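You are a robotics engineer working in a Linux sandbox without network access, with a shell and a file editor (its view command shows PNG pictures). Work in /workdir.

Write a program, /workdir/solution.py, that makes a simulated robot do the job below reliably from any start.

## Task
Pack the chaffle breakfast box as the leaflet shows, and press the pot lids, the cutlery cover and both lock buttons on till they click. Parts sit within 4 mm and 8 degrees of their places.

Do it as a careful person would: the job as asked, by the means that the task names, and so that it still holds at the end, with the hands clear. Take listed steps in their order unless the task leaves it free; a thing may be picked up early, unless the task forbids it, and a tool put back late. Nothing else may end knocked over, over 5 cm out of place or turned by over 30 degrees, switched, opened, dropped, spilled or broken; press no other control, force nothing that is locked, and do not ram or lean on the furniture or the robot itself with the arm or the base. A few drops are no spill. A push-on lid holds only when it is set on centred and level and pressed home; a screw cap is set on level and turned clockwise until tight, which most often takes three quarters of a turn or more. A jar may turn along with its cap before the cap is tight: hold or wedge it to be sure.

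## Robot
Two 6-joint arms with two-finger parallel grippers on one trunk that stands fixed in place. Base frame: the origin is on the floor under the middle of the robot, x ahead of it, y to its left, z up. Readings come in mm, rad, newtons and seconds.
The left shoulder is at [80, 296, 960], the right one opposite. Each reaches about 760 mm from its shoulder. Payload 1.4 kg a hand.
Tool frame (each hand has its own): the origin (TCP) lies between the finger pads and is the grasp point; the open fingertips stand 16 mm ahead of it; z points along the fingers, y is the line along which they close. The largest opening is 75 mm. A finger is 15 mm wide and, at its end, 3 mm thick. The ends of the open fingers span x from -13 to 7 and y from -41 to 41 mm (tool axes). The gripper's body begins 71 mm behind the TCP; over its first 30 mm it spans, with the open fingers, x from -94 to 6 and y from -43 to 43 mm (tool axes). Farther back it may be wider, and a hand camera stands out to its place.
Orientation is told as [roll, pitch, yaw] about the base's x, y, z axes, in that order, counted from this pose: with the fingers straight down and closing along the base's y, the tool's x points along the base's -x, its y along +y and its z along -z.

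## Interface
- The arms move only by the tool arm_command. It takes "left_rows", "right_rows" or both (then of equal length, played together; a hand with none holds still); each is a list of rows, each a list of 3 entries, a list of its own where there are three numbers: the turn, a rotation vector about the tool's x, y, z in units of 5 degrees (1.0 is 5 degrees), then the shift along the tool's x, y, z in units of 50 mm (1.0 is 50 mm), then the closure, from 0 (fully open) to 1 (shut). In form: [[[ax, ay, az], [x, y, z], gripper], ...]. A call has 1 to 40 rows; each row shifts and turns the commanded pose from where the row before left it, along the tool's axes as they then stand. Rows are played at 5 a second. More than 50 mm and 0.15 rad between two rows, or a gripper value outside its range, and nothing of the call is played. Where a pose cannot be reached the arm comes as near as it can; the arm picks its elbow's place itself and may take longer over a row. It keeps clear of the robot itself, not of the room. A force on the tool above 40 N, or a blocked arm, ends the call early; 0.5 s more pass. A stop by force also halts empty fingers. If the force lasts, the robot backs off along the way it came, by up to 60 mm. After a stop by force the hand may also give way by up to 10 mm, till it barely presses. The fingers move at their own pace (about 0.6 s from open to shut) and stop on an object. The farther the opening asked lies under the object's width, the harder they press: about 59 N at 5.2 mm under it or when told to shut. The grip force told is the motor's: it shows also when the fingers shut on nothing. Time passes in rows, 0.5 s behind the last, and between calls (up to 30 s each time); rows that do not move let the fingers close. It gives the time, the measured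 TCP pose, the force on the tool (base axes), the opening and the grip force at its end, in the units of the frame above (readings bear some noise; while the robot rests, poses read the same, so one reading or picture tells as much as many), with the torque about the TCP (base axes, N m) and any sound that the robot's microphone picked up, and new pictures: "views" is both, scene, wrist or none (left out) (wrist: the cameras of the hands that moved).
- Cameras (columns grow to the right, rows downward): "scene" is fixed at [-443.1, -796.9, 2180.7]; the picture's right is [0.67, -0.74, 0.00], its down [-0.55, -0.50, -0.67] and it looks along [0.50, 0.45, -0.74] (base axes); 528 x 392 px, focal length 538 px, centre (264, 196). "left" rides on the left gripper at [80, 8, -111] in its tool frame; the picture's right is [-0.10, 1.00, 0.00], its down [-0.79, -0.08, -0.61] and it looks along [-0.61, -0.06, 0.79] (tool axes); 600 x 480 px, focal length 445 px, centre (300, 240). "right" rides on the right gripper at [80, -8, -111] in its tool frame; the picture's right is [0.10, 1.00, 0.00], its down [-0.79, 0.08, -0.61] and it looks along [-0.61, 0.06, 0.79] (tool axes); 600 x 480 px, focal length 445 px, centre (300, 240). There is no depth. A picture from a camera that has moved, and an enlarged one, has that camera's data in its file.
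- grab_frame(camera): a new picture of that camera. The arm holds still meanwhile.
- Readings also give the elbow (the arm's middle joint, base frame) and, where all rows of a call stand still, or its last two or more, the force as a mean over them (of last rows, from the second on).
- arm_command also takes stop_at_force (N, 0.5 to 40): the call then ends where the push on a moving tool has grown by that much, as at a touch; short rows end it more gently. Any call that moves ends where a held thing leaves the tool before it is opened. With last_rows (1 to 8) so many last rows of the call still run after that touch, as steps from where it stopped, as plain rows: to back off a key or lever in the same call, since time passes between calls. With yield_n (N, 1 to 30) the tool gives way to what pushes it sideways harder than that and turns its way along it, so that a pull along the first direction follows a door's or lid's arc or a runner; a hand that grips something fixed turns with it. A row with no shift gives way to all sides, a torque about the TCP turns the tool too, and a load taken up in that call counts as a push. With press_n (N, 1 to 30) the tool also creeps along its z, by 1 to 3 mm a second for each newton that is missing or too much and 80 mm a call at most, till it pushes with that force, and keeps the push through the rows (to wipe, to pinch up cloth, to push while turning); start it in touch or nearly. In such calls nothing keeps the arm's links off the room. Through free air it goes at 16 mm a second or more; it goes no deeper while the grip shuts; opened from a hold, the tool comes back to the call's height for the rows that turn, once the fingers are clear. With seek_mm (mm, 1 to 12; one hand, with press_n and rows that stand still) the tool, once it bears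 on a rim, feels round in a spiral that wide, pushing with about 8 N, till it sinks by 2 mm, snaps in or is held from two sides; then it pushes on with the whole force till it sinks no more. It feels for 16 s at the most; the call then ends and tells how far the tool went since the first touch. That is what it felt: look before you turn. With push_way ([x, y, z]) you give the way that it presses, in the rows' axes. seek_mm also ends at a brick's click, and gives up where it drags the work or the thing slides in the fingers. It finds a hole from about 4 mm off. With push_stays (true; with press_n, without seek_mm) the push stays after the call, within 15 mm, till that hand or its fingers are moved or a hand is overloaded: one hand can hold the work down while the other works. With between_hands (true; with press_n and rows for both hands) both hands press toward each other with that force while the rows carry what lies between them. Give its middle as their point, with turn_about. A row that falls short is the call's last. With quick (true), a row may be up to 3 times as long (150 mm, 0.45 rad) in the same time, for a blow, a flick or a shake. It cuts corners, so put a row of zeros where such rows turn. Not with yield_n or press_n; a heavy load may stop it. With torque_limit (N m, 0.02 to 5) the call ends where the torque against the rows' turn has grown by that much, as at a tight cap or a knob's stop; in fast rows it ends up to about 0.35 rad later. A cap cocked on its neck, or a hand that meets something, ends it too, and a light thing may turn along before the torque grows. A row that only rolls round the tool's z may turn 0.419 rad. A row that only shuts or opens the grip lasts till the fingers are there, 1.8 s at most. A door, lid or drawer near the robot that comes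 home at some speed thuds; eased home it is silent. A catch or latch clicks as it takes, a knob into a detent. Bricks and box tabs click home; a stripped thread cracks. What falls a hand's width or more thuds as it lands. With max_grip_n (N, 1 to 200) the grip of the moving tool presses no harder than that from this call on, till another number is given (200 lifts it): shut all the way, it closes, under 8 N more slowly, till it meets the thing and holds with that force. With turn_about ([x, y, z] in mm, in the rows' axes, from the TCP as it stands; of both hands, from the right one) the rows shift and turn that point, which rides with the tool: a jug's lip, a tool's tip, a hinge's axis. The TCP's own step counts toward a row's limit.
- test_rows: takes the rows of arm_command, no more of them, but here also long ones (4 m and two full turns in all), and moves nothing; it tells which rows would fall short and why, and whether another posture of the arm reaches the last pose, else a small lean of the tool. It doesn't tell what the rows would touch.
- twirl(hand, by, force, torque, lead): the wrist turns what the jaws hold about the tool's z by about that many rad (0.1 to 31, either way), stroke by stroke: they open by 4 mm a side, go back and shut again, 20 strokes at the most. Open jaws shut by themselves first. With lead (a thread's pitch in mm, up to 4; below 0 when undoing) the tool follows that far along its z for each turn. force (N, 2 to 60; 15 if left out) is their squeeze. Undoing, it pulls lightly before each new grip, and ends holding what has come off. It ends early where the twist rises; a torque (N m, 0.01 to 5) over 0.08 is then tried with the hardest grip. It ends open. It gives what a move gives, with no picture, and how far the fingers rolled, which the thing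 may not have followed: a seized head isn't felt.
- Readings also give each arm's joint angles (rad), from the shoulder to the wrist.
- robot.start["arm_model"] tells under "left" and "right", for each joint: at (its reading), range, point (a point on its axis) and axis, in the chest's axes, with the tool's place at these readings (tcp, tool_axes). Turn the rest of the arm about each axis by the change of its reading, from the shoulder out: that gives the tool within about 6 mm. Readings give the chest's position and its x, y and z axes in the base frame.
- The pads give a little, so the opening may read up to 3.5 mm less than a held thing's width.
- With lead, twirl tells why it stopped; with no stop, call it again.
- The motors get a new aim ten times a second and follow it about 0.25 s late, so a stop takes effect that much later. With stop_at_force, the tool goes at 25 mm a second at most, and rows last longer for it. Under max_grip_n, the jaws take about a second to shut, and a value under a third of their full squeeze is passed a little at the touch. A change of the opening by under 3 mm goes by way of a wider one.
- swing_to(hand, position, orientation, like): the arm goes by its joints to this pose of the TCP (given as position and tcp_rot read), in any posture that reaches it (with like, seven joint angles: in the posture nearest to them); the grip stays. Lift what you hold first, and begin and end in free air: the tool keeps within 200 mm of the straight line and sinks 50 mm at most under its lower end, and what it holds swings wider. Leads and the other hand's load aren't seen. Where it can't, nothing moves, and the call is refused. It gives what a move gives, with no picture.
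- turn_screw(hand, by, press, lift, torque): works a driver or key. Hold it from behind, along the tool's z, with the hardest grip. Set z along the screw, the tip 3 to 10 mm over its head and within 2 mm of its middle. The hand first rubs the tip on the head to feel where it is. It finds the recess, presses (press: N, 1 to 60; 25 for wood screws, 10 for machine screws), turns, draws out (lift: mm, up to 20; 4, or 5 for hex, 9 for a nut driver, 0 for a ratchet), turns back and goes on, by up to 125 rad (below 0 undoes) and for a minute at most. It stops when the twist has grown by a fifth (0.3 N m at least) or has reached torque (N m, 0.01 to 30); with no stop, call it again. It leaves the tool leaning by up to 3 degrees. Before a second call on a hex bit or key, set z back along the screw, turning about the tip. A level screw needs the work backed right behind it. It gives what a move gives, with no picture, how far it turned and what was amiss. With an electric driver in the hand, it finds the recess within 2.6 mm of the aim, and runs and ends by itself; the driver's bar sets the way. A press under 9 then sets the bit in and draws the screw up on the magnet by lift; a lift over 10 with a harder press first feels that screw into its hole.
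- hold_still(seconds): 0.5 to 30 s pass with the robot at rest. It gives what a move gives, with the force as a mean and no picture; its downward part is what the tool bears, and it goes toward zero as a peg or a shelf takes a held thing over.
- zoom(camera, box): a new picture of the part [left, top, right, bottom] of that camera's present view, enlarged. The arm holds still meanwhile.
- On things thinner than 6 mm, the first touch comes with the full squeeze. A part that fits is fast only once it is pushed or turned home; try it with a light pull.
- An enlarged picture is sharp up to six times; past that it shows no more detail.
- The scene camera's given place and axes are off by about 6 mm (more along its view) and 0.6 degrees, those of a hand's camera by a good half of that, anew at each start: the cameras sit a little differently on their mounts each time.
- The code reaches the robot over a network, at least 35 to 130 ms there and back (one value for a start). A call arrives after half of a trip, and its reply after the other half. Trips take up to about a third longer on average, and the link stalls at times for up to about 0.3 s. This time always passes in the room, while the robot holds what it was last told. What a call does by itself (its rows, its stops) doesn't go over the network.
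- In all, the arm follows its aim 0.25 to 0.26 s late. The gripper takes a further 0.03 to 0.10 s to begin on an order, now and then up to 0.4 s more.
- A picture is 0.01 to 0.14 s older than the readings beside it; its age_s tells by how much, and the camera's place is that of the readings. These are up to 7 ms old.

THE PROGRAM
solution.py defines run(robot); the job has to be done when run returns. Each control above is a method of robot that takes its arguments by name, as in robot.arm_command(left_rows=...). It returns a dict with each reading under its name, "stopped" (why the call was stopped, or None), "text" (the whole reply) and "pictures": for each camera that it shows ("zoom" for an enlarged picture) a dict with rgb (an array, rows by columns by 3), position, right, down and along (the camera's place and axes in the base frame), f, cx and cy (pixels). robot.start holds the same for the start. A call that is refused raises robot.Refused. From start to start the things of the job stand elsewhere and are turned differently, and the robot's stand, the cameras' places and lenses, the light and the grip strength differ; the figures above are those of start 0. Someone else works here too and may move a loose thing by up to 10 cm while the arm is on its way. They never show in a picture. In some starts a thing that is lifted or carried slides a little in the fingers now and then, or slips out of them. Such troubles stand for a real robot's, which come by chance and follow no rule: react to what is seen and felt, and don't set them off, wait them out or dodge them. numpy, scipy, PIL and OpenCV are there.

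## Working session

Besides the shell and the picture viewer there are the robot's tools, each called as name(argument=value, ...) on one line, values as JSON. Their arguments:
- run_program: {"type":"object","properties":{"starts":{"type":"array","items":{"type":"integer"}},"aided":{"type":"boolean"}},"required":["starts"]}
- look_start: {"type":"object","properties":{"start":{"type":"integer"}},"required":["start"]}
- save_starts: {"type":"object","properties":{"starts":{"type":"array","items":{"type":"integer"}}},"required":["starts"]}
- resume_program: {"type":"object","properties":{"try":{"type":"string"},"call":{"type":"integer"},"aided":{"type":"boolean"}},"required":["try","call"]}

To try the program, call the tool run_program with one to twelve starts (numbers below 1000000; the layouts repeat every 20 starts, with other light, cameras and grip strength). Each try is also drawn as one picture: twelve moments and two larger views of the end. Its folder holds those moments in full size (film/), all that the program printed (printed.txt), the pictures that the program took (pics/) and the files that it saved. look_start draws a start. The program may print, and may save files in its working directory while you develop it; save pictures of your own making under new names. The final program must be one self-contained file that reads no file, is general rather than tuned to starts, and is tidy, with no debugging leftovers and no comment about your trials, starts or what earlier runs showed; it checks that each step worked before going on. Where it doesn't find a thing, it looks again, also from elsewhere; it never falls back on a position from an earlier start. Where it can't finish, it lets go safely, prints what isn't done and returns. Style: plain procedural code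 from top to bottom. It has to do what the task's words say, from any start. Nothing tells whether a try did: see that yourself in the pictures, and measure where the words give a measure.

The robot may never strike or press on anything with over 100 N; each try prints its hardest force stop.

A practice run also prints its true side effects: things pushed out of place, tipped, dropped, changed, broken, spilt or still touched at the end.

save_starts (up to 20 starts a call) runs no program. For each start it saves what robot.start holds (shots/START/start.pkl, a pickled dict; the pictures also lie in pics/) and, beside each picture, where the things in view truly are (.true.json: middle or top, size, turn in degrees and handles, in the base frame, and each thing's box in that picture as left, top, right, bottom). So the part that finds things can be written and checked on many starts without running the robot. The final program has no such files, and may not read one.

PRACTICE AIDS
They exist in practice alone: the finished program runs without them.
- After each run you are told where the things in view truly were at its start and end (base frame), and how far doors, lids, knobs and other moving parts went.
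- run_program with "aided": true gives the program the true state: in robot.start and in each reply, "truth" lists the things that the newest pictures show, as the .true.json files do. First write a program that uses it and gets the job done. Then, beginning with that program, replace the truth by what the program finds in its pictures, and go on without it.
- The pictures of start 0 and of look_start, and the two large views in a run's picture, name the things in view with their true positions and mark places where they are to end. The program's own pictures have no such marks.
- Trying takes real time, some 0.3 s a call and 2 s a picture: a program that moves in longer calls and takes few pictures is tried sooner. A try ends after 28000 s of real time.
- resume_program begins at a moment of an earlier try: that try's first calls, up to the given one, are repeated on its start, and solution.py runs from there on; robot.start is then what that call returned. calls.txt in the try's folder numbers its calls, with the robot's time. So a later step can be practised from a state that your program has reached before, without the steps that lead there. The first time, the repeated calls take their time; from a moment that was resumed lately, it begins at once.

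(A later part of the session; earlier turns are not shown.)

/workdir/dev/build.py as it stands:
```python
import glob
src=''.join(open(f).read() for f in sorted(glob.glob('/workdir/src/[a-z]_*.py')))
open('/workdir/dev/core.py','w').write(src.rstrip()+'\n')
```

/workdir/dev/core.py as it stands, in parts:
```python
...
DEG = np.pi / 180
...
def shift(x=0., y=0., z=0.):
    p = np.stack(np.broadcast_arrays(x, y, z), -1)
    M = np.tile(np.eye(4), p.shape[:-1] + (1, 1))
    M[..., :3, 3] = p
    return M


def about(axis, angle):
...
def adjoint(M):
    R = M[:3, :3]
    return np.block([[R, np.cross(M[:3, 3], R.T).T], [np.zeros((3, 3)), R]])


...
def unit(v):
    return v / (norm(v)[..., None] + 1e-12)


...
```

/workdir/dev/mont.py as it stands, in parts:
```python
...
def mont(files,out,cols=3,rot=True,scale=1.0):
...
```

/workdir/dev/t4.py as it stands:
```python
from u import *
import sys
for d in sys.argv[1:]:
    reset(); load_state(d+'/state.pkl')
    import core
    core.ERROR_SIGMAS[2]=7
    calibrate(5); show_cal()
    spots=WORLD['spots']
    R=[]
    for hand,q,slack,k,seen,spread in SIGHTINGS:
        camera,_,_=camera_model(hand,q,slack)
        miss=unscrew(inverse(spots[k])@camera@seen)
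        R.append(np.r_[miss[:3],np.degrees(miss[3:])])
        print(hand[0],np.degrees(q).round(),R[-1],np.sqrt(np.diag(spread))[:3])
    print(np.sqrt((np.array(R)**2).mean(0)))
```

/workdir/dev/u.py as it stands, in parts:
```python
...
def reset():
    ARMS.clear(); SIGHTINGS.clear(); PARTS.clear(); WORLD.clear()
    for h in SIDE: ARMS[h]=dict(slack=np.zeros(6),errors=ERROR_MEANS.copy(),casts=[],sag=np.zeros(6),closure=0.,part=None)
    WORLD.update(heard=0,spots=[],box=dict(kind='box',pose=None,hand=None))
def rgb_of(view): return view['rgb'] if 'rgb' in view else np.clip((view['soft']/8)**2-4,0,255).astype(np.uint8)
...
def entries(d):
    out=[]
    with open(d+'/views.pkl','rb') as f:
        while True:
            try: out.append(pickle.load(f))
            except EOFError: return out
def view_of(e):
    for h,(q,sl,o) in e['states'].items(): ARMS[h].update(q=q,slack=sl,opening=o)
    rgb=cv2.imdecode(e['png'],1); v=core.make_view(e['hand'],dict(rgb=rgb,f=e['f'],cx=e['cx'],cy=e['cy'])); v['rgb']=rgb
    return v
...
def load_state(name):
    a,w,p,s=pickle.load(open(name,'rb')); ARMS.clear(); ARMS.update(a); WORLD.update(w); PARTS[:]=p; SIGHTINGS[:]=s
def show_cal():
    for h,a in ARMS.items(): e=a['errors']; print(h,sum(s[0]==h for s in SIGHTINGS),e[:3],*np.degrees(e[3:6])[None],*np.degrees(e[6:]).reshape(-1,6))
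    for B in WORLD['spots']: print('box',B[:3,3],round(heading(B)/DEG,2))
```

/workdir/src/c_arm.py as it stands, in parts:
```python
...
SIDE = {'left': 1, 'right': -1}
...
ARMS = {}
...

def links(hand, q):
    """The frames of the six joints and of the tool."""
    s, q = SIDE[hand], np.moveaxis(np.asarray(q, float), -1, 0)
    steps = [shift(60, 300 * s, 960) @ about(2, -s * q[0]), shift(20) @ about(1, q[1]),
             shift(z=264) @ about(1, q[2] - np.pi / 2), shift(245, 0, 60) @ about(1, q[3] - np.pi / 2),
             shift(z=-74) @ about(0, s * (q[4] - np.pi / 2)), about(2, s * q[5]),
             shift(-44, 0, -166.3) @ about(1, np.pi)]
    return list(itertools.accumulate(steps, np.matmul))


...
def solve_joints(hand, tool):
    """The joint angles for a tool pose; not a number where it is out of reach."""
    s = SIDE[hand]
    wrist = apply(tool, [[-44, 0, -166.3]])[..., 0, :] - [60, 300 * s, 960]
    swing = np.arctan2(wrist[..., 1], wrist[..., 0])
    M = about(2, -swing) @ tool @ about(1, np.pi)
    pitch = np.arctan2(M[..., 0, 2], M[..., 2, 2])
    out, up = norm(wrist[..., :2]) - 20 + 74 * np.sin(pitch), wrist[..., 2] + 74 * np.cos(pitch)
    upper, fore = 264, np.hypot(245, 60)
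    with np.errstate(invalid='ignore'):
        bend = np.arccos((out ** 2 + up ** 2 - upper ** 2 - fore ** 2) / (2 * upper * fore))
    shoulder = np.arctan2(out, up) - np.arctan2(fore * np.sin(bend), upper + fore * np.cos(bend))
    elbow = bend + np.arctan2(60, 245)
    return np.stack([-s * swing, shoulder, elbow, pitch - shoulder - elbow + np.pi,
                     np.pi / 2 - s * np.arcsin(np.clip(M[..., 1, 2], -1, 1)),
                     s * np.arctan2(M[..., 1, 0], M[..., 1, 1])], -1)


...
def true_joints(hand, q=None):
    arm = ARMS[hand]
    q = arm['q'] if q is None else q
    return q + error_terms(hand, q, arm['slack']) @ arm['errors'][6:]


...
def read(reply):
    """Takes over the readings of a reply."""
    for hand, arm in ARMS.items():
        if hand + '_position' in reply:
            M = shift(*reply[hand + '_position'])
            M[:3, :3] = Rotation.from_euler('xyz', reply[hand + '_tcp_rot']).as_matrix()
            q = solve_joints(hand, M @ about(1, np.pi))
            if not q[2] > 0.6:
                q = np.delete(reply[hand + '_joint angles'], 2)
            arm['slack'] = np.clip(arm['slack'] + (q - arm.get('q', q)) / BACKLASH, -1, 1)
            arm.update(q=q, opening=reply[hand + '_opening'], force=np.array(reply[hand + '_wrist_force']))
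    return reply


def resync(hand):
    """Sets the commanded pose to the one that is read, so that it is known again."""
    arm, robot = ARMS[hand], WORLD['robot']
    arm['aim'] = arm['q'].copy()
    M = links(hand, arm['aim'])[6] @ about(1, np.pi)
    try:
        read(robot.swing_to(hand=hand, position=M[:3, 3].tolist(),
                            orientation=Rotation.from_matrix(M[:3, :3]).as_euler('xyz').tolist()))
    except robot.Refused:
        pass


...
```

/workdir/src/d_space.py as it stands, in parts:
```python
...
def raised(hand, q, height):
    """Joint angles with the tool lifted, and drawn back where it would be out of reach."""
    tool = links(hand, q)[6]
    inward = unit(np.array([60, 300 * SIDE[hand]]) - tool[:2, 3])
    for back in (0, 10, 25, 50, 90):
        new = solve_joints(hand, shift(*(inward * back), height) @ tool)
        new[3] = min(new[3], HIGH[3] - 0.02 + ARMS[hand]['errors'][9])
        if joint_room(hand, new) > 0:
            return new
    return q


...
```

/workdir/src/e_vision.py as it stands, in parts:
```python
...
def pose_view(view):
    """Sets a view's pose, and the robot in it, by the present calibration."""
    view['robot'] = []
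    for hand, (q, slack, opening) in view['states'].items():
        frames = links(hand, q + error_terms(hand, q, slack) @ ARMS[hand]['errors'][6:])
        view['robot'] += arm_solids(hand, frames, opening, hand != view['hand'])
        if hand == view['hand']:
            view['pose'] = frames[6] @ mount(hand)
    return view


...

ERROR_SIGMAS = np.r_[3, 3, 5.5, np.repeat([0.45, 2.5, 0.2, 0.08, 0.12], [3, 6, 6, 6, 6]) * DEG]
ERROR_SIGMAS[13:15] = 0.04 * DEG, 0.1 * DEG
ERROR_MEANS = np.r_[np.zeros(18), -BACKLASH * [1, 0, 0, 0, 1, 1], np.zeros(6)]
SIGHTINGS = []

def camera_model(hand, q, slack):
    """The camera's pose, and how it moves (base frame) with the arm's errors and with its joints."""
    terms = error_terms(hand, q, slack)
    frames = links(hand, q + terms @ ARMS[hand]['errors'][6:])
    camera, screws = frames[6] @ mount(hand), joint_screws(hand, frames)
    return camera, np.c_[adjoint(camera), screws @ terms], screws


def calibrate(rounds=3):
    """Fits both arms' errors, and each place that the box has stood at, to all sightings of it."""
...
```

```bash
cd /workdir; python3 - <<'E'
p='src/c_arm.py'; s=open(p).read()
s=s.replace("steps = [shift(60, 300 * s, 960) @ about(2, -s * q[0])","steps = [shift(*shoulder(hand)) @ about(2, -s * q[0])")
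s=s.replace('''def links(hand, q):''','''def shoulder(hand):
    return np.array([60, 300 * SIDE[hand], 960]) + ARMS[hand]['errors'][30:]


def links(hand, q):''')
s=s.replace("[..., 0, :] - [60, 300 * s, 960]","[..., 0, :] - shoulder(hand)")
s=s.replace("    shoulder = np.arctan2(out, up)","    lift = np.arctan2(out, up)").replace("[-s * swing, shoulder, elbow, pitch - shoulder - elbow + np.pi,","[-s * swing, lift, elbow, pitch - lift - elbow + np.pi,")
s=s.replace("arm['errors'][6:]","arm['errors'][6:30]")
s=s.replace("M = shift(*reply[hand + '_position'])","M = shift(*(reply[hand + '_position'] + arm['errors'][30:]))")
s=s.replace("position=M[:3, 3].tolist(),","position=(M[:3, 3] - arm['errors'][30:]).tolist(),")
open(p,'w').write(s)
p='src/e_vision.py'; s=open(p).read()
s=s.replace("['errors'][6:]","['errors'][6:30]")
a=s.index("ERROR_SIGMAS = "); b=s.index("SIGHTINGS = []")
s=s[:a]+'''# An arm's errors: its camera's mount, the four terms of error_terms for each joint, and the place of its base.
ERROR_SIGMAS = np.r_[2.5, 2.5, 5, DEG * np.array([0.3, 0.3, 0.3, 0.5, 0.5, 0.5, 2.4, 1.4, 2.6, 0.02, 0.03, 0.05, 0.15, 0.1, 0.05,
                                                  0.04, 0.03, 0.03, 0.03, 0.04, 0.04, 0.02, 0.02, 0.02, 0.12, 0.12, 0.05]), 8, 4, 3]
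ERROR_MEANS = np.zeros(len(ERROR_SIGMAS))
ERROR_MEANS[[15, 18, 22, 23, 28]] = np.array([0.15, -0.1, -0.05, -0.05, 0.08]) * DEG
'''+s[b:]
s=s.replace("np.c_[adjoint(camera), screws @ terms], screws","np.c_[adjoint(camera), screws @ terms, np.eye(6, 3)], screws")
open(p,'w').write(s)
p='src/d_space.py'; s=open(p).read()
s=s.replace("unit(np.array([60, 300 * SIDE[hand]]) - tool[:2, 3])","unit(shoulder(hand)[:2] - tool[:2, 3])")
open(p,'w').write(s)
p='dev/u.py'; s=open(p).read()
s=s.replace("PARTS[:]=p; SIGHTINGS[:]=s","PARTS[:]=p; SIGHTINGS[:]=s\n    if len(ARMS['left']['errors'])==30:\n        for a in ARMS.values(): a['errors']=np.r_[a['errors'],0,0,0]\n        calibrate(5)")
s=s.replace("*np.degrees(e[6:]).reshape(-1,6))","*np.degrees(e[6:30]).reshape(-1,6),e[30:])")
open(p,'w').write(s)
E
python3 dev/build.py; cd dev; sed -i 's/    core.ERROR_SIGMAS\[2\]=7//; s/        print(hand\[0\].*//' t4.py; python3 t4.py ../runs/009_start3 ../runs/013_start5 ../runs/013_start8
python3 -c "
from u import *
reset(); load_state('../runs/009_start3/state.pkl')
E=entries('../runs/012_start3'); ims=[]
for e in E:
    if e['tag'].startswith('zoom'): im=rgb_of(view_of(e)); ims.append(im)
print([e['tag'] for e in E[::8]])
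mont(ims[:16],'/tmp/m.png',4,scale=0.65)
mont(ims[16:36],'/tmp/m2.png',4,scale=0.65)
mont(ims[36:],'/tmp/m3.png',4,scale=0.65)
"
```

```text
left 9 [ 2.67  2.89 -2.45] [-0.41 -0.01 -0.05] [ 0.55  0.2  -0.17 -0.86  2.3  -3.78] [ 0.    0.03  0.    0.18  0.   -0.  ] [-0.06 -0.01  0.01 -0.01 -0.04 -0.05] [ 0.    0.   -0.   -0.   -0.06 -0.  ] [-8.03 -2.1   0.27]
right 9 [1.55 2.94 7.34] [-0.39 -0.12 -0.14] [ 0.22  0.3  -0.13  3.81  1.03  0.71] [ 0.    0.01 -0.    0.14 -0.02  0.  ] [-0.06 -0.01  0.02  0.   -0.03 -0.07] [ 0.    0.   -0.    0.    0.02  0.  ] [ 8.02  2.09 -1.66]
box [552.19 -44.95 740.04] -88.91
[0.7  0.92 0.75 0.14 0.25 0.19]
left 9 [-1.87  2.8   3.29] [-0.22  0.11  0.13] [-0.09  0.51  0.16  5.37 -0.52  1.99] [ 0.    0.01  0.03  0.28 -0.01 -0.  ] [-0.1   0.   -0.01 -0.01 -0.01 -0.04] [ 0.    0.    0.    0.01  0.15 -0.  ] [ 7.39  0.4  -0.65]
right 9 [-1.03  2.45 -3.74] [-0.61 -0.45 -0.3 ] [ 0.21 -0.13  0.35  1.69  1.52  0.43] [ 0.    0.03  0.02  0.2  -0.02  0.  ] [-0.08  0.02 -0.01 -0.   -0.02 -0.05] [ 0.   -0.    0.    0.    0.03  0.  ] [-7.4  -0.41 -0.26]
box [569.03 -96.07 740.03] -83.84
[0.75 0.85 0.73 0.16 0.17 0.14]
left 9 [0.99 2.19 2.13] [-0.3  -0.01  0.03] [ 0.12  0.16 -0.13  1.48 -0.26 -4.12] [ 0.    0.01  0.01  0.21 -0.02 -0.  ] [-0.06 -0.01  0.01 -0.01 -0.03 -0.06] [ 0.    0.   -0.    0.    0.11 -0.  ] [11.03 -1.93 -1.05]
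right 9 [ -0.24  -3.25 -11.78] [-0.43 -0.01  0.03] [ 0.58 -0.2   0.13 -3.51  2.66  1.28] [ 0.    0.03  0.01  0.28 -0.02 -0.  ] [-0.09  0.    0.01  0.   -0.02 -0.05] [ 0.   -0.    0.   -0.01  0.   -0.  ] [-11.03   1.93   0.94]
box [556.36   1.29 740.  ] -87.22
[0.7  0.54 0.73 0.12 0.14 0.14]
['close sausage link', 'close syrup pot', 'close cream cheese pot', 'close breakfast box lid', 'close travel fork', 'close pot lid', 'close travel spoon', 'close cover', 'close button', 'close ring', 'close rack', 'close lidtab', 'close pin']
```

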